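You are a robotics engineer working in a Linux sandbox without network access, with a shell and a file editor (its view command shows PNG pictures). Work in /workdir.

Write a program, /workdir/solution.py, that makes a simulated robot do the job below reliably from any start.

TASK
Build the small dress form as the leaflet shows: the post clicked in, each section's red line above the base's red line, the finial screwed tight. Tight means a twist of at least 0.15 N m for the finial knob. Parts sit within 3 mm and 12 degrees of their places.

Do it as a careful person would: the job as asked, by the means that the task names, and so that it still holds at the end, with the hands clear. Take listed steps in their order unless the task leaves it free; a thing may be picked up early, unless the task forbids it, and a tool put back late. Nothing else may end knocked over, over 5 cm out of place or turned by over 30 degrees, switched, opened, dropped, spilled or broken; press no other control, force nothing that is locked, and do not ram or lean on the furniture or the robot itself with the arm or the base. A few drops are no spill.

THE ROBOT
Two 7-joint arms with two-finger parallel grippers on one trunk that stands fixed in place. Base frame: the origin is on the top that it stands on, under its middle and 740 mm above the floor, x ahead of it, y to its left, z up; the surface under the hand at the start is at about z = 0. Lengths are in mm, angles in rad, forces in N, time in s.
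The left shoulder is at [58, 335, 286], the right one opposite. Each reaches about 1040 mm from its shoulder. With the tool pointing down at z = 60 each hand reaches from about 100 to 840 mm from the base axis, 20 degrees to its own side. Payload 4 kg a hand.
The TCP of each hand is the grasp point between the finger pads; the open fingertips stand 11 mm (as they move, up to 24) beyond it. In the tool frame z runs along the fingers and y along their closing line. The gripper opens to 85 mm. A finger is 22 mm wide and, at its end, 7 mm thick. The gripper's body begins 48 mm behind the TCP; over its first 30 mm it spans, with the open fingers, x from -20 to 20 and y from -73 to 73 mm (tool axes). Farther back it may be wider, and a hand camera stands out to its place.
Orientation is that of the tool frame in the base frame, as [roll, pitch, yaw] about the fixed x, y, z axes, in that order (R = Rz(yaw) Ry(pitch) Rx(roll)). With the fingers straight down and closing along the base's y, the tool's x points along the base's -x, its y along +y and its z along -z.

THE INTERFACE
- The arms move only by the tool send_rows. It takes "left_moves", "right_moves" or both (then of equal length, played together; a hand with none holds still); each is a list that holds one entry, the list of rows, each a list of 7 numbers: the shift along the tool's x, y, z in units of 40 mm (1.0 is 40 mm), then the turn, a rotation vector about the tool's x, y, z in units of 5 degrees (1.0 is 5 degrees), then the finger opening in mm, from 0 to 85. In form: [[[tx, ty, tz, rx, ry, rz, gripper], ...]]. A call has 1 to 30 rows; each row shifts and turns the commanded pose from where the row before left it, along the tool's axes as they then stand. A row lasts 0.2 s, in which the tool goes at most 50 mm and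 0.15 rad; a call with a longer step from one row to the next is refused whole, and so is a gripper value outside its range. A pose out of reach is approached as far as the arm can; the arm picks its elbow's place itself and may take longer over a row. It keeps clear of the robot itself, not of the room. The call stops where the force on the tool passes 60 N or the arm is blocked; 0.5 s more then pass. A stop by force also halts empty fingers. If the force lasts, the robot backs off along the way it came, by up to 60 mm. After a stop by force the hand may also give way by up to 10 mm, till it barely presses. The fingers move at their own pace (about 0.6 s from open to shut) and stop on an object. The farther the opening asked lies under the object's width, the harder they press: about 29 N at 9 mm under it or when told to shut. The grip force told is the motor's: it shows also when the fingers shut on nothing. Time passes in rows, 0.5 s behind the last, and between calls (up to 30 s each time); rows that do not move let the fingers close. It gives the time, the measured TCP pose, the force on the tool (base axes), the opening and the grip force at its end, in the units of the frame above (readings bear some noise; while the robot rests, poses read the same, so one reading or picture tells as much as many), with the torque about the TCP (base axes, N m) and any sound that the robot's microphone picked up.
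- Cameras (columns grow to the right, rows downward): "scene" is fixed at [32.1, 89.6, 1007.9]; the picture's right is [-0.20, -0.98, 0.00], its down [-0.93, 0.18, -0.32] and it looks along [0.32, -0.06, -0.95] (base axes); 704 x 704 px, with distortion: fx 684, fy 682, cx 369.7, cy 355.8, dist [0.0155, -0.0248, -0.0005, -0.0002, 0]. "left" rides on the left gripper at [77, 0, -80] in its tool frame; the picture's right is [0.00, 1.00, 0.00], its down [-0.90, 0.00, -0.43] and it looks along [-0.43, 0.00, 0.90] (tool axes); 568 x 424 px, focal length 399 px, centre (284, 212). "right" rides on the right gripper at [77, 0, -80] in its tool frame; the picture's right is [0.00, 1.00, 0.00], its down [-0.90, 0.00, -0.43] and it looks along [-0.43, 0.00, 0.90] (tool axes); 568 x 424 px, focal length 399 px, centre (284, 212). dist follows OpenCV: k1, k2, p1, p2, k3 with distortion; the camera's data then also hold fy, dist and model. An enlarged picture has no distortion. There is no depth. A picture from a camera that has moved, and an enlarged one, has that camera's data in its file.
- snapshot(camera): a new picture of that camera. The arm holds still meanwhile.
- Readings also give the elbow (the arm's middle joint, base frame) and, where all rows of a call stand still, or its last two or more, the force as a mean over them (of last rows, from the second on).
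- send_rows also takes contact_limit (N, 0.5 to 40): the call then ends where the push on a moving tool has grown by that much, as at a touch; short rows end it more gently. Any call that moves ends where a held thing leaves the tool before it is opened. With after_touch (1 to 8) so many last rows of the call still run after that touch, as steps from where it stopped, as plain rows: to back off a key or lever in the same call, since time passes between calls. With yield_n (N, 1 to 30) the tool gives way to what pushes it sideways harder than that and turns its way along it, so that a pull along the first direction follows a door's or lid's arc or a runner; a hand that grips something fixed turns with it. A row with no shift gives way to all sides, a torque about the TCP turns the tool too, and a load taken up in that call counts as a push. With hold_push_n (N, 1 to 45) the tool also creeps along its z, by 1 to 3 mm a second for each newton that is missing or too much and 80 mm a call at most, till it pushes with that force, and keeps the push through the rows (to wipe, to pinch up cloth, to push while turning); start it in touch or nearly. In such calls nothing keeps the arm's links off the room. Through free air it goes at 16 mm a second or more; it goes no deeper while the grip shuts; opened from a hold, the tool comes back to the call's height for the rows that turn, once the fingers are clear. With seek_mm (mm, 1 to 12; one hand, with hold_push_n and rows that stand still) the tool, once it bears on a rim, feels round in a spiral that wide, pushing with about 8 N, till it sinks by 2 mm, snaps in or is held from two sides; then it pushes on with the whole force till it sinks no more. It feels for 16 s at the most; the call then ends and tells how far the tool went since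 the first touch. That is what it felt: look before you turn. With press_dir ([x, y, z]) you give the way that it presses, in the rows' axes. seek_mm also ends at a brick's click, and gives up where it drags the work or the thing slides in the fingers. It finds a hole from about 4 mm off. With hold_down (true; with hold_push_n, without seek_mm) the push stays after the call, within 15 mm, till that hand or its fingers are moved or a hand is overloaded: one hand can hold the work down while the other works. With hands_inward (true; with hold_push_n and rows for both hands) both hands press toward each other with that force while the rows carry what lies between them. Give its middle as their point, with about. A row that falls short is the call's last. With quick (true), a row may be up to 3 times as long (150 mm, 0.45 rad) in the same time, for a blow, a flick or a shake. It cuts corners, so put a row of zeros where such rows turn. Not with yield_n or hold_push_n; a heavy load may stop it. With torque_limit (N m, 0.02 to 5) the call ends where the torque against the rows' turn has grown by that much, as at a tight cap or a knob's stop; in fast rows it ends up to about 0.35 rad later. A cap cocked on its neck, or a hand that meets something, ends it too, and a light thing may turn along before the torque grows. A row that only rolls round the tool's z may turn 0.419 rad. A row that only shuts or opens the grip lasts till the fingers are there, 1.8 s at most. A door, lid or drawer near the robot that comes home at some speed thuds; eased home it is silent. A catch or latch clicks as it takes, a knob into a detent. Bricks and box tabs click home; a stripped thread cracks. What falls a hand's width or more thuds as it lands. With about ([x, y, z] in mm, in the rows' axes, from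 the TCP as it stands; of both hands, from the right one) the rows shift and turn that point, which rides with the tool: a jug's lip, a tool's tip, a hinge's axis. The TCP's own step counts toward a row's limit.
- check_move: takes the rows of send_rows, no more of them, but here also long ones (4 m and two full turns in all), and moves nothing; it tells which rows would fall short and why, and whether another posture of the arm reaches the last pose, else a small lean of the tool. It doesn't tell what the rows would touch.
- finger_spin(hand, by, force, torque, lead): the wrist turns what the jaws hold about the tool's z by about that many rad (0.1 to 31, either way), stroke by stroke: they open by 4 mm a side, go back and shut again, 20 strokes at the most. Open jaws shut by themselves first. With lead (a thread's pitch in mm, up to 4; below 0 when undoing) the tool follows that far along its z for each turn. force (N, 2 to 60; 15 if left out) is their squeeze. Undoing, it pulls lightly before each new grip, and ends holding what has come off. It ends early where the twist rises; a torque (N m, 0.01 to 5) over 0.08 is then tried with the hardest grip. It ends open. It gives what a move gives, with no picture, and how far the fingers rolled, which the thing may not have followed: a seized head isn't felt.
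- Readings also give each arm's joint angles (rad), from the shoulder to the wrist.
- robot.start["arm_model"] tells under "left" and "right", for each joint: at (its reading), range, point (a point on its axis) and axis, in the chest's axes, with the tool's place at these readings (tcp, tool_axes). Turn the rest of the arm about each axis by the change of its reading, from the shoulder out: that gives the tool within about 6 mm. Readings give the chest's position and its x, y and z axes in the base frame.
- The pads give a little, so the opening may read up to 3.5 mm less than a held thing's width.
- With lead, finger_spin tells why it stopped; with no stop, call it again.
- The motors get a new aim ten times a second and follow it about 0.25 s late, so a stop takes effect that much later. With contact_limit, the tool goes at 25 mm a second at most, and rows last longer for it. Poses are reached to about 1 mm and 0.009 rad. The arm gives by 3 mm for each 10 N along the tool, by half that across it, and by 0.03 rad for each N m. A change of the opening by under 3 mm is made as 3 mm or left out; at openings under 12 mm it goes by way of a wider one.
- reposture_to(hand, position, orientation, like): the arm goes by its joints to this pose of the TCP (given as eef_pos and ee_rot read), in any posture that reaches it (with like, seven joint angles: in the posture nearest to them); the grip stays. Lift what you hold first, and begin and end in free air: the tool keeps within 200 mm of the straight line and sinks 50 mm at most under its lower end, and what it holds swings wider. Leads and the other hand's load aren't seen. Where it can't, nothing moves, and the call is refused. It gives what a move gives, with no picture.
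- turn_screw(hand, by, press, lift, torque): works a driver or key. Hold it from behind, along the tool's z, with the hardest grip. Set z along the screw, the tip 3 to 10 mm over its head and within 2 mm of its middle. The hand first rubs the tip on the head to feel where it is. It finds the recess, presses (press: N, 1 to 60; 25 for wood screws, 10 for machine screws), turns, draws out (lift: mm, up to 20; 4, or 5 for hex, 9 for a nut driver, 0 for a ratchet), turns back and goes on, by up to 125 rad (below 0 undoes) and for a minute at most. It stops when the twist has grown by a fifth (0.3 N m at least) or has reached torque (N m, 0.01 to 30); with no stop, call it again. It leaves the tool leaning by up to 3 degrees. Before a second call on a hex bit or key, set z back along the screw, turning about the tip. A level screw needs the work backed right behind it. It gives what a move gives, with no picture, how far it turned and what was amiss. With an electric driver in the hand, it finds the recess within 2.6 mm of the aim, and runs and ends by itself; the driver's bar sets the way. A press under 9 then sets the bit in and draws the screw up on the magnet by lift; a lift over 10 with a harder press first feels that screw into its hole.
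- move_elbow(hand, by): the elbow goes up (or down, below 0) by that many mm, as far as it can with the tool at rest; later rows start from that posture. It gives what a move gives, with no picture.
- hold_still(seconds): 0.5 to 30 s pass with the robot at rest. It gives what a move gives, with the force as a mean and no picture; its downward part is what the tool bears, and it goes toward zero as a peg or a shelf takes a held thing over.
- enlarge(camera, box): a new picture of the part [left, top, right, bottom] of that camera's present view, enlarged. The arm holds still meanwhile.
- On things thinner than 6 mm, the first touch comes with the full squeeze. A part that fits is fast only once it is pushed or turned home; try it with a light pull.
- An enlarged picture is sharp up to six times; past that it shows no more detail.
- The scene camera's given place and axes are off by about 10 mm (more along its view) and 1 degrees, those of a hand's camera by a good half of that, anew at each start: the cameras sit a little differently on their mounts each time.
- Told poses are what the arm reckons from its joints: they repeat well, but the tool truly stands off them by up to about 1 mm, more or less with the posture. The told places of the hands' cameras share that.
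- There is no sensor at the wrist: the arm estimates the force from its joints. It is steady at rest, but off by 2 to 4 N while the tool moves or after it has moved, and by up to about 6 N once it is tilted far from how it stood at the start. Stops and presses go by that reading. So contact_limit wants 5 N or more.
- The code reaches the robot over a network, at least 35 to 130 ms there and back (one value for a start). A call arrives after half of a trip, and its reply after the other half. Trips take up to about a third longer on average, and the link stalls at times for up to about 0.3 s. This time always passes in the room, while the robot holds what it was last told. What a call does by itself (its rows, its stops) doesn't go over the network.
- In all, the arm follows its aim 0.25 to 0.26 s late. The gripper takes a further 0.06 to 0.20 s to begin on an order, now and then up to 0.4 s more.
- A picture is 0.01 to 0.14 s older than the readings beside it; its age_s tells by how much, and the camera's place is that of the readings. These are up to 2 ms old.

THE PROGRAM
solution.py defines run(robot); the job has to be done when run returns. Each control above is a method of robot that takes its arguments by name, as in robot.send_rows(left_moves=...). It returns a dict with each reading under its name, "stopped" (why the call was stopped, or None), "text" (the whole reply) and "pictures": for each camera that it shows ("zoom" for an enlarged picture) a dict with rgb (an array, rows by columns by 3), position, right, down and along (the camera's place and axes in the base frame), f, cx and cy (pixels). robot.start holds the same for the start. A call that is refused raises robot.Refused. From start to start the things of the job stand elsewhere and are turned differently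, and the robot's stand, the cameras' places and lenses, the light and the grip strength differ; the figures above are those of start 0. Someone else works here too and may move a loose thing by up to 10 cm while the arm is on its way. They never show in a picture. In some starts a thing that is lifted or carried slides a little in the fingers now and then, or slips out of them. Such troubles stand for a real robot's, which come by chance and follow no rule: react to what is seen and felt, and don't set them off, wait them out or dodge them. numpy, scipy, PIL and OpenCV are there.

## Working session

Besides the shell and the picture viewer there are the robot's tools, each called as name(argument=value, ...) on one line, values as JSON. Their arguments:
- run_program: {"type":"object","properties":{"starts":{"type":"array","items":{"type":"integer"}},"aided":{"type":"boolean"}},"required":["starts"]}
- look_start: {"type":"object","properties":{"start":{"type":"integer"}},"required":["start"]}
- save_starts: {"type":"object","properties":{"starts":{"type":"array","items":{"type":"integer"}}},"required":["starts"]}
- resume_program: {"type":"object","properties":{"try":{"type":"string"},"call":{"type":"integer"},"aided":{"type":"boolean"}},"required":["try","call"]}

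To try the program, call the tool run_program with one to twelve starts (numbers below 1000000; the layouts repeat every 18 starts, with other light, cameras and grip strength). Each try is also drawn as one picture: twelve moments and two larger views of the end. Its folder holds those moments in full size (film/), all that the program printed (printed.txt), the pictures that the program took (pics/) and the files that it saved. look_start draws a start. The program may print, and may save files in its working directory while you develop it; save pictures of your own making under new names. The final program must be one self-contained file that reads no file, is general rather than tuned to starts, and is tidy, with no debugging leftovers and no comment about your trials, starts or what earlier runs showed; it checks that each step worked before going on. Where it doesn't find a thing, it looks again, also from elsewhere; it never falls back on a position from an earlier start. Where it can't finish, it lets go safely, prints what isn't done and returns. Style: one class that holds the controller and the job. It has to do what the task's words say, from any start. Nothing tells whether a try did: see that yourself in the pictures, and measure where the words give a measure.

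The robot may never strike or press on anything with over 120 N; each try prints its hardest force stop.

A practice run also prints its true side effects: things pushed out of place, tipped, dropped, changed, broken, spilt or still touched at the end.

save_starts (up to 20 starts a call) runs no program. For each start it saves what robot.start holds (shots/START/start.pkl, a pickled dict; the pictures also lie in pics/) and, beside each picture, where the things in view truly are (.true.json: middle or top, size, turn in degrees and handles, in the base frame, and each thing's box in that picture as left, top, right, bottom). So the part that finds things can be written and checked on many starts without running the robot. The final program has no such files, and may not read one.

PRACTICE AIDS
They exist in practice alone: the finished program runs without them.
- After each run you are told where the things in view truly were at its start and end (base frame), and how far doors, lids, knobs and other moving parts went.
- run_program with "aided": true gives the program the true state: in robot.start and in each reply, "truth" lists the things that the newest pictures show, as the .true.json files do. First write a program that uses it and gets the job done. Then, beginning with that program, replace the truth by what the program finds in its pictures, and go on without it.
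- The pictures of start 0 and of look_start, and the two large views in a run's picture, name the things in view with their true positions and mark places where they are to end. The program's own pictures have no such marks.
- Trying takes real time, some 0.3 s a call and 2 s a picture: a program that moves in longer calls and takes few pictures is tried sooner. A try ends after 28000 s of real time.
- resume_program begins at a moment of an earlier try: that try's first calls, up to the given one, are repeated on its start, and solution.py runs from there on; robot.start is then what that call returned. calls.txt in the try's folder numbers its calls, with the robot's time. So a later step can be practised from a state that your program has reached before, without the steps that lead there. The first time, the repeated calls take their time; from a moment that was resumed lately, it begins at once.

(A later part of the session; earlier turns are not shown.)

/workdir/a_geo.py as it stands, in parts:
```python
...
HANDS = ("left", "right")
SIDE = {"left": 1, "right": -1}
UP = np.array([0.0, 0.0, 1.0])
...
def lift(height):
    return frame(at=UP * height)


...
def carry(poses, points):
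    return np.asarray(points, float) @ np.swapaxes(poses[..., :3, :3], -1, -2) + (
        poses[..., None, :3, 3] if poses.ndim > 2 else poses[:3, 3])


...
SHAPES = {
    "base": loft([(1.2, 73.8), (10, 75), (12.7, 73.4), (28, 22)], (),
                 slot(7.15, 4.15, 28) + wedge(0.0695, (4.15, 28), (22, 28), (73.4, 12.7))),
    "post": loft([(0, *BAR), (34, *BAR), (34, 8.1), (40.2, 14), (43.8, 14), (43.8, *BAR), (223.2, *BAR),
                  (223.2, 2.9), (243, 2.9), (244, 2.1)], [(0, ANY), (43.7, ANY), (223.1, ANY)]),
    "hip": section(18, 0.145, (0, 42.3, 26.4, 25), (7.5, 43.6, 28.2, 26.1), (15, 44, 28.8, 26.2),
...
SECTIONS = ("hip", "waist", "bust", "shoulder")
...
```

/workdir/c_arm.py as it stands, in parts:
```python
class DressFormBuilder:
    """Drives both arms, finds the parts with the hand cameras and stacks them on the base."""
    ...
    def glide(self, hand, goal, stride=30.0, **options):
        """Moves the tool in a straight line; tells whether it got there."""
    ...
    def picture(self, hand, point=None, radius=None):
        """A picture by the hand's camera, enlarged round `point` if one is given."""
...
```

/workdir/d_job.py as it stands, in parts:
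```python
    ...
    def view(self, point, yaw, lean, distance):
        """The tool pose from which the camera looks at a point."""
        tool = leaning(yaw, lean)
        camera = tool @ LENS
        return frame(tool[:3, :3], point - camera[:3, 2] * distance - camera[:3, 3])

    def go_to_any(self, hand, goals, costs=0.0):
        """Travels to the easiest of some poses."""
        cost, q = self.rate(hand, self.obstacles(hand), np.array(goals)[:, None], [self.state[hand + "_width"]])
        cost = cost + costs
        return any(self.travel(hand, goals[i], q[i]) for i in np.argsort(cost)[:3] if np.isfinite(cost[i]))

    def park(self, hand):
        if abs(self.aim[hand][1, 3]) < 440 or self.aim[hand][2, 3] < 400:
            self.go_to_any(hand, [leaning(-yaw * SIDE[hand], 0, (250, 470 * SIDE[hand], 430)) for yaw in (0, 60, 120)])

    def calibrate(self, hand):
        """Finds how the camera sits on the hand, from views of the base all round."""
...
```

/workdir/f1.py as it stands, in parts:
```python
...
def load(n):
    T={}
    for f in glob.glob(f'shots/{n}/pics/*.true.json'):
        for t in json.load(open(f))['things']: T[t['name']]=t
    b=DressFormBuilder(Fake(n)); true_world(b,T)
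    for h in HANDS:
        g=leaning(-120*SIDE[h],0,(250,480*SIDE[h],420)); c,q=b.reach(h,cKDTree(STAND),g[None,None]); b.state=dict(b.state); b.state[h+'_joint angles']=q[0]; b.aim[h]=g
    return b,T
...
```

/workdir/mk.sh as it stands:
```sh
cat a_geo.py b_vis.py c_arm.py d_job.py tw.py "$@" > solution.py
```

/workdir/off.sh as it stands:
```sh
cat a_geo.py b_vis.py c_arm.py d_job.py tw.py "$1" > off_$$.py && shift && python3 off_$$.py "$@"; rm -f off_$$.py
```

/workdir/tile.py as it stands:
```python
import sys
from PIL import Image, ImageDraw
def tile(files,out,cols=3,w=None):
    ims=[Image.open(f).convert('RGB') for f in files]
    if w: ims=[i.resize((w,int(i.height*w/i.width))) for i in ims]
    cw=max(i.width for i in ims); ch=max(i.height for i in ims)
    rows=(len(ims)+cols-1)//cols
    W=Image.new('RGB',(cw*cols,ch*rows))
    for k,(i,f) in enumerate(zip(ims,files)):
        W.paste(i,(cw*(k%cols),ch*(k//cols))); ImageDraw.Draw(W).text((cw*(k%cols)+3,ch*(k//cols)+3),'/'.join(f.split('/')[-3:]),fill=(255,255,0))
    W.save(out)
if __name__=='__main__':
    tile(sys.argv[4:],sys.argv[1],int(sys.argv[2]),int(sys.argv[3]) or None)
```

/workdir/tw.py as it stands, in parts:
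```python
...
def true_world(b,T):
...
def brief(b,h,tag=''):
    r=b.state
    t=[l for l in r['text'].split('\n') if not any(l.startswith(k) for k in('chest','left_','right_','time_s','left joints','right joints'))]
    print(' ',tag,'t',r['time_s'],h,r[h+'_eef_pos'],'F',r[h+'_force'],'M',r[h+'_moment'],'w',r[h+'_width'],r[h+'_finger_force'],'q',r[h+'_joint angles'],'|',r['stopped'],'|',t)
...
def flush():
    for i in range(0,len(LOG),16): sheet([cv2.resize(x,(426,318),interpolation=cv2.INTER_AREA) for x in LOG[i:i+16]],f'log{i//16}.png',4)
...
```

```bash
cd /workdir && cat > f3.py <<'EOF'
import json,glob
for n in range(18):
    T={}
    for f in glob.glob(f'shots/{n}/pics/*.true.json'):
        for t in json.load(open(f))['things']: T[t['name']]=t
    s=pickle.load(open(f'shots/{n}/start.pkl','rb'))
    g=lambda k:[round(x) for x in T[k]['centre'][:2]]+[round(T[k].get('yaw',0))] if k in T else None
    print(n,'base',g('dress form base'),'leaf',g('dress form leaflet'),'tb',g('torso parts board'),'pb',g('post parts board'),'post',g('form post'),'fin',g('finial knob'),'disc',g('neck disc'),'sh',g('blue sample shorts'),'L',np.round(s['left_eef_pos']),'R',np.round(s['right_eef_pos']),'cam',np.round(s['pictures']['scene']['position']))
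EOF
sh off.sh f3.py; python3 tile.py v/sc.png 6 330 $(for i in $(seq 0 17); do ls shots/$i/pics/*scene.png; done)
```

```text
0 base [397, 10, 89] leaf [608, -21, -87] tb [363, 288, -91] pb [362, -277, -91] post [407, -278, -1] fin [332, -269, 151] disc [276, -205, 70] sh [350, 543, 0] L [480. 255. 263.] R [369. -73. 349.] cam [  32.   90. 1008.]
1 base [320, -50, -94] leaf [542, -107, -91] tb [276, 195, -85] pb [315, -335, -90] post [360, -335, 0] fin [240, -379, 68] disc [304, -376, -88] sh [300, 493, 0] L [501. 210. 287.] R [ 443. -124.  304.] cam [  40.  160. 1014.]
2 base [392, -39, 100] leaf [618, -54, -89] tb [344, 221, -86] pb [358, -300, -84] post [403, -295, 6] fin [272, -297, -18] disc [309, -418, 29] sh [349, 493, 0] L [420. 185. 334.] R [ 503. -205.  282.] cam [-636. 1777.  852.]
3 base [221, -95, 166] leaf [484, -108, -88] tb [252, 160, -90] pb [230, -345, -89] post [275, -344, 1] fin None disc [212, -306, 145] sh None L [435. 150. 334.] R [ 487. -239.  273.] cam [-97. -11. 779.]
4 base [356, -33, -102] leaf [568, -55, -89] tb [307, 227, -84] pb [277, -321, -100] post [321, -329, -10] fin [452, -384, 23] disc [218, -180, -25] sh [299, 493, 0] L [486. 244. 314.] R [ 441. -132.  296.] cam [  59.  -60. 1026.]
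5 base [198, -42, -164] leaf [518, -33, -90] tb [252, 210, -90] pb [283, -329, -96] post [328, -333, -6] fin [198, -320, 26] disc [171, -382, 93] sh [249, 493, 0] L [413. 201. 289.] R [ 487. -244.  297.] cam [ -15. -101. 1057.]
6 base [370, 59, -98] leaf [609, 70, -87] tb [340, 298, -90] pb [366, -206, -81] post [411, -199, 9] fin [289, -325, 85] disc [452, -65, -66] sh [349, 593, 0] L [454. 297. 303.] R [449. -99. 298.] cam [ 73. 815. 340.]
7 base [319, 8, -97] leaf [562, 10, -90] tb [302, 260, -90] pb [302, -240, -90] post [347, -240, 0] fin None disc [299, -209, -74] sh [299, 543, 0] L [454. 299. 318.] R [ 449. -100.  290.] cam [ 45. 778. 527.]
8 base [215, 55, 165] leaf [514, 76, -89] tb [256, 329, -94] pb [252, -190, -90] post [297, -190, 0] fin [158, -173, -118] disc [218, -160, -104] sh [250, 593, 0] L [450. 391. 293.] R [376. -10. 252.] cam [-197.  248. 1329.]
9 base [317, -36, 66] leaf [612, -40, -90] tb [380, 218, -94] pb [380, -298, -89] post [425, -297, 1] fin [349, -391, 94] disc [284, -214, -65] sh [350, 493, 0] L [406. 218. 342.] R [ 440. -131.  281.] cam [  0. 491. 830.]
10 base [405, -90, -94] leaf [607, -59, -89] tb [346, 191, -84] pb [340, -368, -93] post [385, -370, -3] fin [566, -430, -13] disc [259, -249, -21] sh [349, 443, 0] L [443. 122. 257.] R [ 407. -214.  347.] cam [ 74. 723. 374.]
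11 base [351, -42, -11] leaf [562, -40, -90] tb [324, 219, -97] pb [287, -316, -109] post [330, -331, -19] fin [235, -248, 58] disc [220, -388, 72] sh [299, 493, 0] L [408. 212. 312.] R [ 487. -242.  286.] cam [-442. 1392.  572.]
12 base [310, -34, 12] leaf [550, -42, -87] tb [302, 210, -90] pb [281, -313, -92] post [326, -314, -2] fin [221, -202, -95] disc [271, -417, 112] sh None L [417. 195. 351.] R [ 432. -158.  282.] cam [-99.  -8. 786.]
13 base [255, 12, -104] leaf [504, -69, -89] tb [252, 260, -90] pb [248, -246, -93] post [293, -249, -3] fin [342, -205, -68] disc [163, -277, -153] sh [250, 543, 0] L [459. 291. 320.] R [374. -38. 308.] cam [-72. -54. 998.]
14 base [353, -133, -17] leaf [605, -136, -90] tb [340, 128, -92] pb [345, -389, -87] post [390, -387, 3] fin None disc None sh [349, 393, 0] L [437. 143. 335.] R [ 482. -251.  330.] cam [-313. 1366.  564.]
15 base [342, -41, -89] leaf [558, -51, -93] tb [300, 222, -90] pb [275, -296, -95] post [320, -301, -5] fin [200, -361, -37] disc [206, -159, 171] sh [299, 493, 0] L [459. 290. 256.] R [ 500. -213.  278.] cam [  53.   59. 1010.]
16 base [366, -93, -6] leaf [605, -121, -93] tb [328, 160, -92] pb [340, -360, -87] post [385, -358, 3] fin [435, -356, -99] disc [253, -321, 48] sh [349, 443, 0] L [412. 202. 266.] R [ 485. -246.  324.] cam [   9.  -18. 1008.]
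17 base [279, -25, -91] leaf [559, -56, -90] tb [314, 229, -98] pb [296, -287, -91] post [341, -287, -1] fin [275, -400, 21] disc [262, -291, -16] sh [299, 493, 0] L [479. 256. 258.] R [ 421. -184.  335.] cam [-15. 412. 894.]
```

View /workdir/v/sc.png

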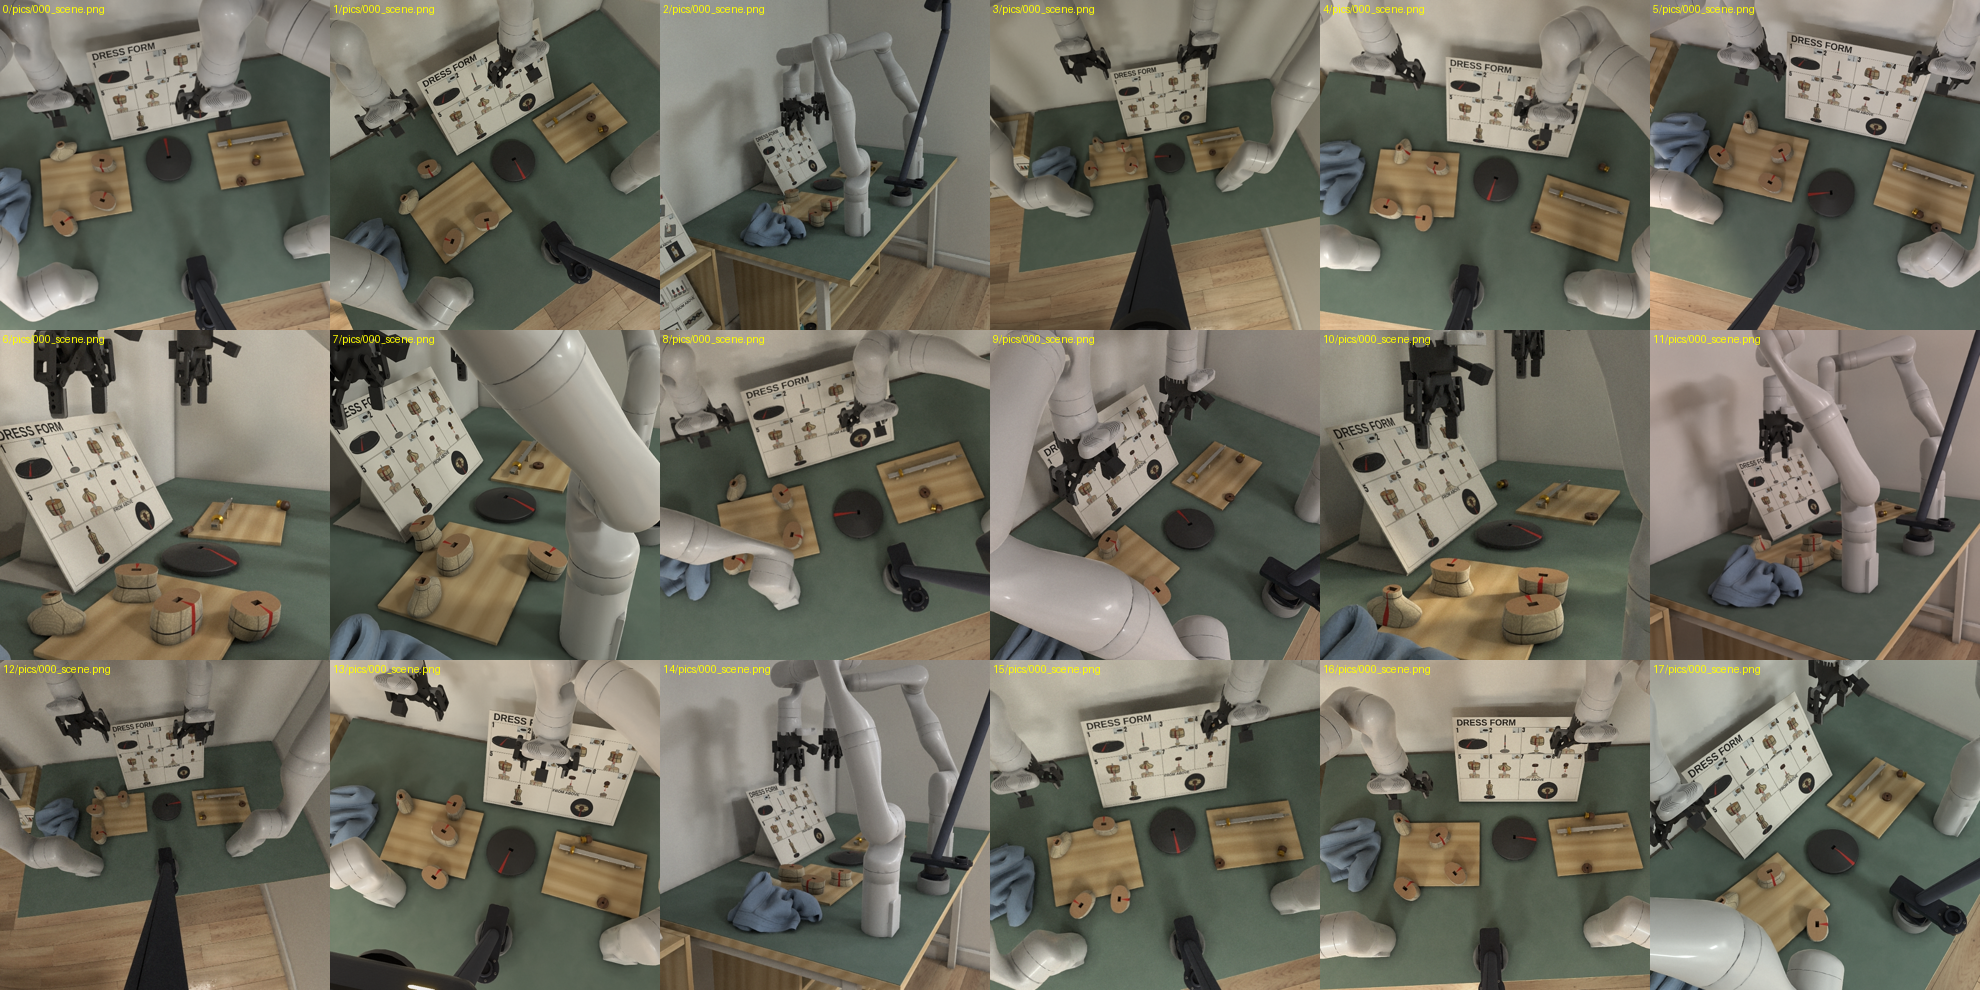

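```bash
cd /workdir && cat > e6.py <<'EOF'
def run(robot):
    import json,glob
    b=DressFormBuilder(robot); T={t['name']:t for t in robot.start['truth']}
    D=dict(views=[]); rng=np.random.default_rng(1)
    def snap(h):
        r=robot.snapshot(camera=h)
        for t in r.get('truth',[]): T[t['name']]=t
    try:
        for h in HANDS: b.glide(h,lift(max(0,420-b.aim[h][2,3]))@b.aim[h])
        b.room=np.array([(570,y,z) for y in range(-900,900,20) for z in range(0,1000,20)]+[(x,y,280) for y in range(-900,900,20) for x in range(0,600,20)],float)
        for h in HANDS: b.park(h)
        for h in HANDS:
            print(b.go_to_any(h,[b.view(np.array([330,230*SIDE[h],0]),0,25,620)])); snap(h); brief(b,h); b.park(h)
        true_world(b,T); D['T']=T
        for h in HANDS: b.calibrate(h); b.park(h)
        D['mounts']=b.mounts; D['base']=b.poses['base']
        for h in HANDS:
            s=SIDE[h]
            for yaw,lean,d in ((0,25,620),(180,0,540),(90*s,-10,480),(-90*s,-10,480)):
                ok=b.go_to_any(h,[b.view(np.array([330,(230 if lean>0 else 270)*s,0]),yaw+m,lean,d) for m in (0,20,-20)],np.array([0,1,1])); print(h,yaw,ok)
                if not ok: continue
                v=dict(hand=h,yaw=yaw,wide=b.picture(h),zoom={})
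                for n,p in b.poses.items():
                    c=carry(p,UP*SHAPES[n].height/2)
                    if (n in SECTIONS)==(h=='left') and n!='base': v['zoom'][n]=b.picture(h,c+rng.normal(size=3)*[6,6,0],{'post':150,'disc':45,'finial':45}.get(n,75))
                D['views'].append(v)
            b.park(h)
    finally:
        pickle.dump(D,open('data.pkl','wb')); flush()
EOF
sh mk.sh e6.py
```

```text
(no output)
```

run_program(starts=[108,109,110,111,112,113,114,115,116,117,118,119], aided=true)

```text
start 108: the program ran to its end; ended at 168 s after 100 calls; force stops 0; side effects: none; picture: runs/022_start108/film.png
truly, at the start (base frame, mm): dress form base middle [397.0, 10.0, 14.0], turned 89.0 degrees; hip section middle [248.0, 357.0, 31.0], turned 27.0 degrees; waist section middle [417.0, 219.0, 32.0], turned -106.0 degrees; bust section middle [292.0, 233.0, 30.0], turned 61.0 degrees; shoulder section middle [490.0, 341.0, 30.0], turned 113.0 degrees; neck disc middle [276.0, -205.0, 14.0], turned 70.0 degrees; form post middle [407.0, -278.0, 27.0], turned -1.0 degrees; finial knob middle [332.0, -269.0, 22.0], turned 151.0 degrees; torso parts board middle [363.0, 288.0, 5.0], turned -91.0 degrees; dress form leaflet middle [608.0, -21.0, 133.0], turned -87.0 degrees; blue sample shorts middle [350.0, 543.0, 31.0], its own corners (two of the hem, then the upper outer ends) [[308.0, 503.0, 1.0], [435.0, 531.0, 2.0], [400.0, 580.0, 2.0], [264.0, 590.0, 1.0]], the middle of its top edge [353.0, 651.0, 4.0], 23% lying open; post parts board middle [362.0, -277.0, 14.0], turned -91.0 degrees
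truly, at the end (base frame, mm): dress form base middle [397.0, 10.0, 14.0], turned 89.0 degrees; hip section middle [248.0, 357.0, 31.0], turned 27.0 degrees; waist section middle [417.0, 219.0, 32.0], turned -106.0 degrees; bust section middle [292.0, 233.0, 30.0], turned 61.0 degrees; shoulder section middle [490.0, 341.0, 30.0], turned 113.0 degrees; neck disc middle [276.0, -205.0, 14.0], turned 70.0 degrees; form post middle [407.0, -278.0, 27.0], turned -1.0 degrees; finial knob middle [332.0, -269.0, 22.0], turned 151.0 degrees; blue sample shorts middle [350.0, 543.0, 31.0], its own corners (two of the hem, then the upper outer ends) [[308.0, 503.0, 1.0], [435.0, 531.0, 2.0], [400.0, 580.0, 2.0], [264.0, 590.0, 1.0]], the middle of its top edge [353.0, 651.0, 4.0], 23% lying open
True
   t 20.3 left [300.0, 229.8, 514.7] F [-0.3, 2.2, 0.8] M [-0.07, 0.02, -0.09] w 85.1 0.1 q [0.239, -0.365, -0.229, 1.543, 0.113, 1.564, -0.45] | None | []
True
   t 33.5 right [299.4, -229.7, 514.7] F [-0.3, -0.7, -1.7] M [0.16, -0.36, 0.07] w 85.1 0.0 q [0.054, -0.382, -0.304, 1.541, 0.038, 1.559, -0.351] | None | []
   fit 0 calibrate 0.79 [396.25   9.8   11.92] tilt 0.5 yaw 88.2
   fit 1 calibrate 0.74 [396.    10.25  12.31] tilt 0.6 yaw 88.0
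   fit 2 calibrate 0.75 [396.44   8.91  12.35] tilt 0.3 yaw 88.1
   fit 3 calibrate 0.75 [397.24   8.02  11.96] tilt 0.6 yaw 88.3
   fit 4 calibrate 0.75 [398.65   8.99  12.07] tilt 0.3 yaw 88.0
   fit 5 calibrate 0.67 [398.53   9.19  12.59] tilt 0.5 yaw 87.9
left [-2.17  3.02 -1.28] [ 5.35  3.53 -6.29] [397.37   9.63  -0.01] [0.15 0.28 0.39 0.36 0.04 0.32] 6
   fit 6 calibrate 0.52 [396.33   7.23   6.63] tilt 1.0 yaw 89.5
   fit 7 calibrate 0.49 [399.75   6.24   8.23] tilt 0.7 yaw 89.3
   fit 8 calibrate 0.48 [396.38   5.66   8.15] tilt 0.2 yaw 88.9
   fit 9 calibrate 0.43 [394.22   7.59   8.14] tilt 0.9 yaw 89.2
   fit 10 calibrate 0.5 [396.23  10.73   9.46] tilt 0.4 yaw 89.7
   fit 11 calibrate 0.44 [395.91  12.92  10.43] tilt 1.1 yaw 88.9
right [ 0.61 -0.35 -6.43] [-1.98  2.2  -1.23] [397.71   8.36   0.02] [0.25 0.37 0.67 0.87 0.59 0.76] 4
left 0 True
left 180 True
left 90 True
left -90 True
right 0 True
right 180 True
right -90 True
right 90 True

start 109: the program ran to its end; ended at 168 s after 101 calls; force stops 0; side effects: none; picture: runs/022_start109/film.png
truly, at the start (base frame, mm): dress form base middle [320.0, -50.0, 14.0], turned -94.0 degrees; hip section middle [194.0, 261.0, 32.0], turned 128.0 degrees; waist section middle [453.0, 209.0, 23.0], turned -98.0 degrees; bust section middle [191.0, 141.0, 30.0], turned -112.0 degrees; shoulder section middle [393.0, 322.0, 30.0], turned 122.0 degrees; form post middle [360.0, -335.0, 27.0], turned 0.0 degrees; finial knob middle [240.0, -379.0, 22.0], turned 68.0 degrees; dress form leaflet middle [542.0, -107.0, 133.0], turned -91.0 degrees; torso parts board middle [276.0, 195.0, 5.0], turned -85.0 degrees; post parts board middle [315.0, -335.0, 14.0], turned -90.0 degrees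; blue sample shorts middle [299.0, 493.0, 31.0], its own corners (two of the hem, then the upper outer ends) [[258.0, 453.0, 1.0], [385.0, 481.0, 2.0], [349.0, 530.0, 2.0], [214.0, 540.0, 1.0]], the middle of its top edge [303.0, 601.0, 4.0], 23% lying open
truly, at the end (base frame, mm): dress form base middle [320.0, -50.0, 14.0], turned -94.0 degrees; hip section middle [194.0, 261.0, 32.0], turned 128.0 degrees; waist section middle [453.0, 209.0, 23.0], turned -98.0 degrees; bust section middle [191.0, 141.0, 30.0], turned -112.0 degrees; shoulder section middle [393.0, 322.0, 30.0], turned 122.0 degrees; neck disc middle [304.0, -376.0, 14.0], turned -88.0 degrees; form post middle [360.0, -335.0, 27.0], turned 0.0 degrees; finial knob middle [240.0, -379.0, 22.0], turned 68.0 degrees; blue sample shorts middle [299.0, 493.0, 31.0], its own corners (two of the hem, then the upper outer ends) [[258.0, 453.0, 1.0], [385.0, 481.0, 2.0], [349.0, 530.0, 2.0], [214.0, 540.0, 1.0]], the middle of its top edge [303.0, 601.0, 4.0], 23% lying open
True
   t 18.7 left [299.7, 230.4, 514.7] F [-1.5, 2.2, -1.3] M [-0.26, -0.32, -0.07] w 85.2 0.1 q [-0.532, -0.48, -0.468, 1.536, -0.237, 1.597, 0.002] | None | []
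True
   t 31.5 right [299.6, -230.3, 514.0] F [0.6, -1.2, 0.5] M [0.06, 0.13, 0.04] w 85.2 0.1 q [0.33, -0.365, -0.185, 1.55, 0.145, 1.562, -0.487] | None | []
   fit 0 calibrate 0.66 [323.39 -50.57   2.14] tilt 0.1 yaw -93.8
   fit 1 calibrate 0.62 [328.15 -49.31   4.78] tilt 0.8 yaw -94.1
   fit 2 calibrate 0.58 [324.25 -42.51   5.38] tilt 0.4 yaw -93.6
   fit 3 calibrate 0.56 [316.69 -43.08   6.66] tilt 0.9 yaw -94.2
   fit 4 calibrate 0.56 [312.95 -48.8    6.28] tilt 0.6 yaw -93.6
   fit 5 calibrate 0.55 [311.91 -56.11   8.31] tilt 0.3 yaw -93.8
left [  5.49  -0.88 -10.81] [ 4.04 -5.77  9.54] [320.3  -49.35  -0.01] [0.65 0.74 0.77 0.57 0.27 0.69] 6
   fit 6 calibrate 0.66 [316.75 -50.08  24.41] tilt 0.3 yaw -94.7
   fit 7 calibrate 0.65 [314.04 -48.39  22.06] tilt 0.6 yaw -94.7
   fit 8 calibrate 0.66 [318.68 -43.56  22.55] tilt 0.2 yaw -94.9
   fit 9 calibrate 0.54 [325.54 -44.6   23.58] tilt 0.4 yaw -94.7
   fit 10 calibrate 0.66 [326.87 -51.45  22.57] tilt 0.7 yaw -94.7
   fit 11 calibrate 0.61 [326.79 -57.03  20.88] tilt 0.5 yaw -95.0
right [ 1.46  1.72 10.63] [-2.13  1.71 -5.5 ] [320.48 -49.85  -0.  ] [0.35 0.44 0.55 0.64 0.18 0.38] 6
left 0 True
left 180 True
left 90 True
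left -90 True
right 0 True
right 180 True
right -90 True
right 90 True

start 110: the program ran to its end; ended at 177 s after 100 calls; force stops 0; side effects: none; picture: runs/022_start110/film.png
truly, at the start (base frame, mm): dress form base middle [392.0, -39.0, 14.0], turned 100.0 degrees; hip section middle [232.0, 346.0, 32.0], turned 146.0 degrees; waist section middle [444.0, 200.0, 32.0], turned 62.0 degrees; bust section middle [242.0, 214.0, 30.0], turned -137.0 degrees; shoulder section middle [417.0, 325.0, 33.0], turned -112.0 degrees; neck disc middle [309.0, -418.0, 14.0], turned 29.0 degrees; form post middle [403.0, -295.0, 27.0], turned 6.0 degrees; finial knob middle [272.0, -297.0, 22.0], turned -18.0 degrees; dress form leaflet middle [618.0, -54.0, 133.0], turned -89.0 degrees; torso parts board middle [344.0, 221.0, 5.0], turned -86.0 degrees; blue sample shorts middle [349.0, 493.0, 31.0], its own corners (two of the hem, then the upper outer ends) [[308.0, 453.0, 1.0], [435.0, 481.0, 2.0], [399.0, 530.0, 2.0], [264.0, 540.0, 1.0]], the middle of its top edge [353.0, 601.0, 4.0], 23% lying open; post parts board middle [358.0, -300.0, 14.0], turned -84.0 degrees
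truly, at the end (base frame, mm): dress form base middle [392.0, -39.0, 14.0], turned 100.0 degrees; hip section middle [232.0, 346.0, 32.0], turned 146.0 degrees; waist section middle [444.0, 200.0, 32.0], turned 62.0 degrees; bust section middle [242.0, 214.0, 30.0], turned -137.0 degrees; shoulder section middle [417.0, 325.0, 33.0], turned -112.0 degrees; neck disc middle [309.0, -418.0, 14.0], turned 29.0 degrees; form post middle [403.0, -295.0, 27.0], turned 6.0 degrees; finial knob middle [272.0, -297.0, 22.0], turned -18.0 degrees; blue sample shorts middle [349.0, 493.0, 31.0], its own corners (two of the hem, then the upper outer ends) [[308.0, 453.0, 1.0], [435.0, 481.0, 2.0], [399.0, 530.0, 2.0], [264.0, 540.0, 1.0]], the middle of its top edge [353.0, 601.0, 4.0], 23% lying open
True
   t 21.2 left [299.5, 229.8, 514.5] F [0.8, 1.2, 0.1] M [0.01, 0.11, 0.08] w 85.3 0.0 q [-0.417, -0.459, -0.443, 1.541, -0.182, 1.574, -0.072] | None | []
True
   t 34.2 right [299.0, -229.7, 514.5] F [0.5, -1.6, -0.2] M [0.26, -0.13, 0.03] w 85.3 0.0 q [0.072, -0.382, -0.297, 1.543, 0.045, 1.557, -0.356] | None | []
   fit 0 calibrate 0.66 [391.56 -41.55  13.75] tilt 0.4 yaw 101.1
   fit 1 calibrate 0.6 [393.21 -39.98  14.8 ] tilt 0.9 yaw 100.8
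   fit 2 calibrate 0.59 [392.8  -38.7   14.25] tilt 0.8 yaw 101.0
   fit 3 calibrate 0.55 [392.04 -39.34  15.44] tilt 0.7 yaw 101.4
   fit 4 calibrate 0.63 [390.81 -39.83  14.64] tilt 0.9 yaw 100.9
   fit 5 calibrate 0.56 [391.36 -39.51  15.36] tilt 1.0 yaw 100.5
left [-0.6  -4.76  0.29] [-13.81   4.53   5.57] [392.05 -39.9    0.01] [0.44 0.5  0.38 0.95 0.36 0.9 ] 6
   fit 6 calibrate 0.65 [384.78 -39.62  18.6 ] tilt 0.6 yaw 101.1
   fit 7 calibrate 0.66 [385.02 -38.32  16.13] tilt 0.7 yaw 100.9
   fit 8 calibrate 0.65 [388.54 -30.89  16.53] tilt 0.2 yaw 100.8
   fit 9 calibrate 0.64 [396.58 -30.16  16.02] tilt 0.9 yaw 100.8
   fit 10 calibrate 0.6 [401.23 -37.    15.77] tilt 0.6 yaw 100.8
   fit 11 calibrate 0.51 [400.68 -42.08  14.09] tilt 1.1 yaw 100.6
right [2.76 4.52 4.85] [-3.25  6.56  8.67] [392.93 -37.81  -0.  ] [0.27 0.45 0.27 0.9  0.24 0.19] 6
left 0 True
left 180 True
left 90 True
left -90 True
right 0 True
right 180 True
right -90 True
right 90 True

start 111: the program ran to its end; ended at 170 s after 99 calls; force stops 0; side effects: none; picture: runs/022_start111/film.png
truly, at the start (base frame, mm): dress form base middle [221.0, -95.0, 14.0], turned 166.0 degrees; hip section middle [214.0, 281.0, 32.0], turned -2.0 degrees; waist section middle [316.0, 118.0, 32.0], turned -99.0 degrees; bust section middle [201.0, 90.0, 30.0], turned -25.0 degrees; shoulder section middle [351.0, 247.0, 33.0], turned 17.0 degrees; neck disc middle [212.0, -306.0, 14.0], turned 145.0 degrees; form post middle [275.0, -344.0, 27.0], turned 1.0 degrees; finial knob middle [171.0, -444.0, 22.0], turned 145.0 degrees; dress form leaflet middle [484.0, -108.0, 133.0], turned -88.0 degrees; torso parts board middle [252.0, 160.0, 5.0], turned -90.0 degrees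; blue sample shorts middle [249.0, 443.0, 31.0], its own corners (two of the hem, then the upper outer ends) [[208.0, 403.0, 1.0], [335.0, 431.0, 2.0], [300.0, 480.0, 2.0], [164.0, 490.0, 1.0]], the middle of its top edge [253.0, 551.0, 4.0], 23% lying open; post parts board middle [230.0, -345.0, 14.0], turned -89.0 degrees
truly, at the end (base frame, mm): dress form base middle [221.0, -95.0, 14.0], turned 166.0 degrees; hip section middle [214.0, 281.0, 32.0], turned -2.0 degrees; waist section middle [316.0, 118.0, 32.0], turned -99.0 degrees; bust section middle [201.0, 90.0, 30.0], turned -25.0 degrees; shoulder section middle [351.0, 247.0, 33.0], turned 17.0 degrees; neck disc middle [212.0, -306.0, 14.0], turned 145.0 degrees; form post middle [275.0, -344.0, 27.0], turned 1.0 degrees; finial knob middle [171.0, -444.0, 22.0], turned 145.0 degrees; blue sample shorts middle [249.0, 443.0, 31.0], its own corners (two of the hem, then the upper outer ends) [[208.0, 403.0, 1.0], [335.0, 431.0, 2.0], [300.0, 480.0, 2.0], [164.0, 490.0, 1.0]], the middle of its top edge [253.0, 551.0, 4.0], 23% lying open; post parts board middle [230.0, -345.0, 14.0], turned -89.0 degrees
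True
   t 20.1 left [299.9, 230.2, 514.3] F [-0.4, 2.7, -0.3] M [-0.23, -0.02, -0.18] w 85.2 0.1 q [-0.218, -0.417, -0.396, 1.538, -0.08, 1.562, -0.199] | None | []
True
   t 32.9 right [299.9, -230.4, 514.3] F [0.5, 0.3, 0.4] M [0.04, 0.24, 0.03] w 85.2 0.0 q [-0.272, -0.428, -0.414, 1.539, -0.103, 1.564, -0.169] | None | []
   fit 0 calibrate 0.65 [221.66 -91.07  17.19] tilt 0.4 yaw 166.0
   fit 1 calibrate 0.68 [220.51 -91.15  18.94] tilt 0.3 yaw 165.9
   fit 2 calibrate 0.65 [217.32 -92.95  19.1 ] tilt 0.2 yaw 165.9
   fit 3 calibrate 0.58 [218.37 -97.42  20.57] tilt 0.6 yaw 166.5
   fit 4 calibrate 0.72 [220.52 -99.31  18.83] tilt 0.2 yaw 166.0
   fit 5 calibrate 0.67 [223.91 -96.86  20.08] tilt 0.5 yaw 166.0
left [-3.24 -4.52  3.8 ] [-2.66 -0.59 -6.24] [220.71 -95.23   0.01] [0.95 0.63 0.74 0.31 0.38 0.93] 6
   fit 6 calibrate 0.68 [226.94 -93.09  18.79] tilt 0.5 yaw 166.8
   fit 7 calibrate 0.68 [223.9  -92.53  20.31] tilt 1.1 yaw 166.8
   fit 8 calibrate 0.64 [224.4  -95.35  20.07] tilt 0.5 yaw 166.8
   fit 9 calibrate 0.71 [221.77 -97.34  19.85] tilt 0.7 yaw 166.8
   fit 10 calibrate 0.58 [220.43 -96.41  21.29] tilt 0.9 yaw 167.4
   fit 11 calibrate 0.57 [219.84 -97.23  21.11] tilt 0.3 yaw 167.1
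right [-0.18 -2.12  5.32] [ 4.81 -9.03  0.46] [221.73 -94.53   0.01] [0.7  0.25 0.51 0.11 0.53 0.77] 6
left 0 True
left 180 True
left 90 True
left -90 True
right 0 True
right 180 True
right -90 True
right 90 True

start 112: the program ran to its end; ended at 170 s after 100 calls; force stops 0; side effects: none; picture: runs/022_start112/film.png
truly, at the start (base frame, mm): dress form base middle [356.0, -33.0, 14.0], turned -102.0 degrees; hip section middle [204.0, 288.0, 32.0], turned 80.0 degrees; waist section middle [369.0, 165.0, 32.0], turned -99.0 degrees; bust section middle [194.0, 169.0, 29.0], turned -178.0 degrees; shoulder section middle [402.0, 292.0, 33.0], turned -7.0 degrees; neck disc middle [218.0, -180.0, 14.0], turned -25.0 degrees; form post middle [321.0, -329.0, 27.0], turned -10.0 degrees; finial knob middle [452.0, -384.0, 14.0], turned 23.0 degrees; dress form leaflet middle [568.0, -55.0, 133.0], turned -89.0 degrees; torso parts board middle [308.0, 227.0, 5.0], turned -84.0 degrees; post parts board middle [277.0, -322.0, 14.0], turned -100.0 degrees; blue sample shorts middle [300.0, 493.0, 31.0], its own corners (two of the hem, then the upper outer ends) [[258.0, 453.0, 1.0], [385.0, 481.0, 2.0], [350.0, 530.0, 2.0], [214.0, 540.0, 1.0]], the middle of its top edge [303.0, 601.0, 4.0], 23% lying open
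truly, at the end (base frame, mm): dress form base middle [356.0, -33.0, 14.0], turned -102.0 degrees; hip section middle [204.0, 288.0, 32.0], turned 80.0 degrees; waist section middle [369.0, 165.0, 32.0], turned -99.0 degrees; bust section middle [194.0, 169.0, 29.0], turned -178.0 degrees; shoulder section middle [402.0, 292.0, 33.0], turned -7.0 degrees; neck disc middle [218.0, -180.0, 14.0], turned -25.0 degrees; form post middle [321.0, -329.0, 27.0], turned -10.0 degrees; finial knob middle [452.0, -384.0, 14.0], turned 23.0 degrees; blue sample shorts middle [300.0, 493.0, 31.0], its own corners (two of the hem, then the upper outer ends) [[258.0, 453.0, 1.0], [385.0, 481.0, 2.0], [350.0, 530.0, 2.0], [214.0, 540.0, 1.0]], the middle of its top edge [303.0, 601.0, 4.0], 23% lying open
True
   t 20.9 left [299.5, 230.2, 514.2] F [0.4, 0.4, 0.1] M [-0.16, -0.16, -0.15] w 85.1 0.0 q [-0.424, -0.461, -0.445, 1.541, -0.183, 1.576, -0.065] | None | []
True
   t 33.7 right [299.7, -230.2, 514.6] F [0.5, 1.2, 0.8] M [-0.18, -0.18, -0.03] w 85.1 0.0 q [0.059, -0.38, -0.295, 1.541, 0.035, 1.559, -0.346] | None | []
   fit 0 calibrate 0.67 [353.21 -33.02  15.36] tilt 0.2 yaw -101.3
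   fit 1 calibrate 0.7 [353.02 -33.35  14.92] tilt 0.5 yaw -101.7
   fit 2 calibrate 0.74 [354.27 -35.98  14.95] tilt 0.1 yaw -101.5
   fit 3 calibrate 0.7 [357.07 -35.85  14.34] tilt 0.5 yaw -101.3
   fit 4 calibrate 0.72 [358.87 -33.4   14.62] tilt 0.3 yaw -101.4
   fit 5 calibrate 0.68 [359.04 -31.58  14.06] tilt 0.0 yaw -101.0
left [-1.85  2.27  1.78] [ 0.69  0.8  -0.05] [355.9  -33.27   0.01] [0.22 0.36 0.2  0.39 0.14 0.63] 6
   fit 6 calibrate 0.67 [357.16 -38.33  11.57] tilt 0.4 yaw -101.5
   fit 7 calibrate 0.63 [358.31 -38.33  14.18] tilt 0.5 yaw -101.6
   fit 8 calibrate 0.62 [353.13 -38.17  13.87] tilt 0.3 yaw -101.7
   fit 9 calibrate 0.63 [350.31 -33.3   13.73] tilt 0.4 yaw -101.7
   fit 10 calibrate 0.52 [354.04 -29.43  15.58] tilt 0.1 yaw -101.8
   fit 11 calibrate 0.61 [356.6  -29.5   16.34] tilt 0.2 yaw -101.9
right [ 2.14 -4.   -1.62] [-0.98  2.63 -0.55] [355.9  -33.92  -0.  ] [0.25 0.63 0.71 0.47 0.2  0.29] 6
left 0 True
left 180 True
left 90 True
left -90 True
right 0 True
right 180 True
right -90 True
right 90 True

start 113: the program ran to its end; ended at 167 s after 99 calls; force stops 0; side effects: none; picture: runs/022_start113/film.png
truly, at the start (base frame, mm): dress form base middle [198.0, -42.0, 14.0], turned -164.0 degrees; hip section middle [228.0, 337.0, 32.0], turned 61.0 degrees; waist section middle [289.0, 147.0, 32.0], turned -50.0 degrees; bust section middle [182.0, 150.0, 30.0], turned 75.0 degrees; shoulder section middle [376.0, 286.0, 31.0], turned -153.0 degrees; neck disc middle [171.0, -382.0, 11.0], turned 93.0 degrees; form post middle [328.0, -333.0, 27.0], turned -6.0 degrees; finial knob middle [198.0, -320.0, 22.0], turned 26.0 degrees; dress form leaflet middle [518.0, -33.0, 133.0], turned -90.0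 degrees; torso parts board middle [252.0, 210.0, 5.0], turned -90.0 degrees; post parts board middle [283.0, -329.0, 14.0], turned -96.0 degrees; blue sample shorts middle [249.0, 493.0, 31.0], its own corners (two of the hem, then the upper outer ends) [[208.0, 453.0, 1.0], [335.0, 481.0, 2.0], [299.0, 530.0, 2.0], [164.0, 540.0, 1.0]], the middle of its top edge [253.0, 601.0, 4.0], 23% lying open
truly, at the end (base frame, mm): dress form base middle [198.0, -42.0, 14.0], turned -164.0 degrees; hip section middle [228.0, 337.0, 32.0], turned 61.0 degrees; waist section middle [289.0, 147.0, 32.0], turned -50.0 degrees; bust section middle [182.0, 150.0, 30.0], turned 75.0 degrees; shoulder section middle [376.0, 286.0, 31.0], turned -153.0 degrees; neck disc middle [171.0, -382.0, 11.0], turned 93.0 degrees; form post middle [328.0, -333.0, 27.0], turned -6.0 degrees; finial knob middle [198.0, -320.0, 22.0], turned 26.0 degrees; blue sample shorts middle [249.0, 493.0, 31.0], its own corners (two of the hem, then the upper outer ends) [[208.0, 453.0, 1.0], [335.0, 481.0, 2.0], [299.0, 530.0, 2.0], [164.0, 540.0, 1.0]], the middle of its top edge [253.0, 601.0, 4.0], 23% lying open; post parts board middle [283.0, -329.0, 14.0], turned -96.0 degrees
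True
   t 16.9 left [299.3, 230.0, 514.2] F [0.8, 1.7, -3.3] M [-0.13, 0.06, -0.2] w 85.2 0.2 q [-0.518, -0.482, -0.464, 1.541, -0.232, 1.59, 0.0] | None | []
True
   t 29.5 right [299.8, -230.0, 514.1] F [0.3, -0.9, 0.1] M [0.1, -0.25, 0.11] w 85.2 0.0 q [0.072, -0.38, -0.297, 1.543, 0.047, 1.557, -0.365] | None | []
   fit 0 calibrate 0.67 [194.86 -43.07  22.53] tilt 1.0 yaw -163.6
   fit 1 calibrate 0.59 [191.28 -45.31  20.43] tilt 1.3 yaw -163.9
   fit 2 calibrate 0.54 [197.94 -48.92  20.77] tilt 0.8 yaw -163.7
   fit 3 calibrate 0.61 [203.03 -45.36  20.13] tilt 1.4 yaw -163.9
   fit 4 calibrate 0.68 [203.76 -38.71  20.53] tilt 1.2 yaw -163.9
   fit 5 calibrate 0.63 [202.29 -34.41  19.04] tilt 0.6 yaw -163.7
left [0.52 6.21 8.98] [ 9.85 -2.48  2.8 ] [197.5  -41.97   0.  ] [0.58 0.37 0.59 0.6  0.73 0.4 ] 6
   fit 6 calibrate 0.54 [201.99 -44.38  18.77] tilt 0.8 yaw -163.5
   fit 7 calibrate 0.47 [198.44 -43.3   20.18] tilt 1.4 yaw -163.8
   fit 8 calibrate 0.52 [197.15 -43.24  20.38] tilt 0.3 yaw -163.6
   fit 9 calibrate 0.55 [196.12 -41.66  20.43] tilt 1.1 yaw -163.5
   fit 10 calibrate 0.53 [197.63 -40.59  21.12] tilt 1.1 yaw -163.3
   fit 11 calibrate 0.49 [199.29 -41.83  20.61] tilt 0.9 yaw -163.2
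right [ 2.37 -1.98  5.16] [ 7.12 -5.01 -5.77] [198.07 -41.85   0.01] [0.33 0.3  0.4  0.73 0.72 0.66] 6
left 0 True
left 180 True
left 90 True
left -90 True
right 0 True
right 180 True
right -90 True
right 90 True

start 114: the program ran to its end; ended at 176 s after 101 calls; force stops 0; side effects: none; picture: runs/022_start114/film.png
truly, at the start (base frame, mm): dress form base middle [370.0, 59.0, 14.0], turned -98.0 degrees; hip section middle [304.0, 313.0, 32.0], turned -101.0 degrees; waist section middle [402.0, 250.0, 32.0], turned 24.0 degrees; bust section middle [210.0, 267.0, 26.0], turned -115.0 degrees; shoulder section middle [463.0, 372.0, 31.0], turned 4.0 degrees; neck disc middle [452.0, -66.0, 12.0], turned -66.0 degrees; form post middle [411.0, -199.0, 27.0], turned 9.0 degrees; finial knob middle [289.0, -325.0, 22.0], turned 85.0 degrees; torso parts board middle [340.0, 298.0, 5.0], turned -90.0 degrees; dress form leaflet middle [609.0, 70.0, 133.0], turned -87.0 degrees; post parts board middle [366.0, -206.0, 14.0], turned -81.0 degrees; blue sample shorts middle [350.0, 593.0, 31.0], its own corners (two of the hem, then the upper outer ends) [[308.0, 553.0, 1.0], [435.0, 581.0, 2.0], [400.0, 630.0, 2.0], [264.0, 640.0, 1.0]], the middle of its top edge [353.0, 701.0, 4.0], 23% lying open
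truly, at the end (base frame, mm): dress form base middle [370.0, 59.0, 14.0], turned -98.0 degrees; hip section middle [304.0, 313.0, 32.0], turned -101.0 degrees; waist section middle [402.0, 250.0, 32.0], turned 24.0 degrees; bust section middle [210.0, 267.0, 26.0], turned -115.0 degrees; shoulder section middle [463.0, 372.0, 31.0], turned 4.0 degrees; neck disc middle [452.0, -66.0, 12.0], turned -66.0 degrees; form post middle [411.0, -199.0, 27.0], turned 9.0 degrees; finial knob middle [289.0, -325.0, 22.0], turned 85.0 degrees; blue sample shorts middle [350.0, 593.0, 31.0], its own corners (two of the hem, then the upper outer ends) [[308.0, 553.0, 1.0], [435.0, 581.0, 2.0], [400.0, 630.0, 2.0], [264.0, 640.0, 1.0]], the middle of its top edge [353.0, 701.0, 4.0], 23% lying open
True
   t 21.9 left [298.9, 229.7, 514.6] F [-0.5, 0.9, 1.1] M [-0.13, 0.1, -0.18] w 85.1 0.0 q [0.012, -0.387, -0.319, 1.541, 0.021, 1.557, -0.333] | None | []
True
   t 32.3 right [299.9, -230.3, 514.8] F [1.9, -1.2, -1.2] M [0.31, 0.03, 0.06] w 85.1 0.1 q [-0.11, -0.405, -0.356, 1.541, -0.037, 1.555, -0.255] | None | []
   fit 0 calibrate 0.68 [368.18  62.8    6.53] tilt 0.1 yaw -98.0
   fit 1 calibrate 0.65 [371.69  63.54   8.07] tilt 0.3 yaw -98.3
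   fit 2 calibrate 0.67 [367.02  63.01   8.3 ] tilt 0.2 yaw -98.2
   fit 3 calibrate 0.59 [365.93  57.73   9.71] tilt 0.5 yaw -98.2
   fit 4 calibrate 0.59 [368.87  55.3    9.51] tilt 0.2 yaw -97.8
   fit 5 calibrate 0.62 [369.96  53.11  10.14] tilt 0.2 yaw -97.9
left [-1.55 -1.11 -6.5 ] [-1.81 -5.36  3.91] [370.05  59.28  -0.01] [0.48 0.36 0.66 0.42 0.29 0.47] 6
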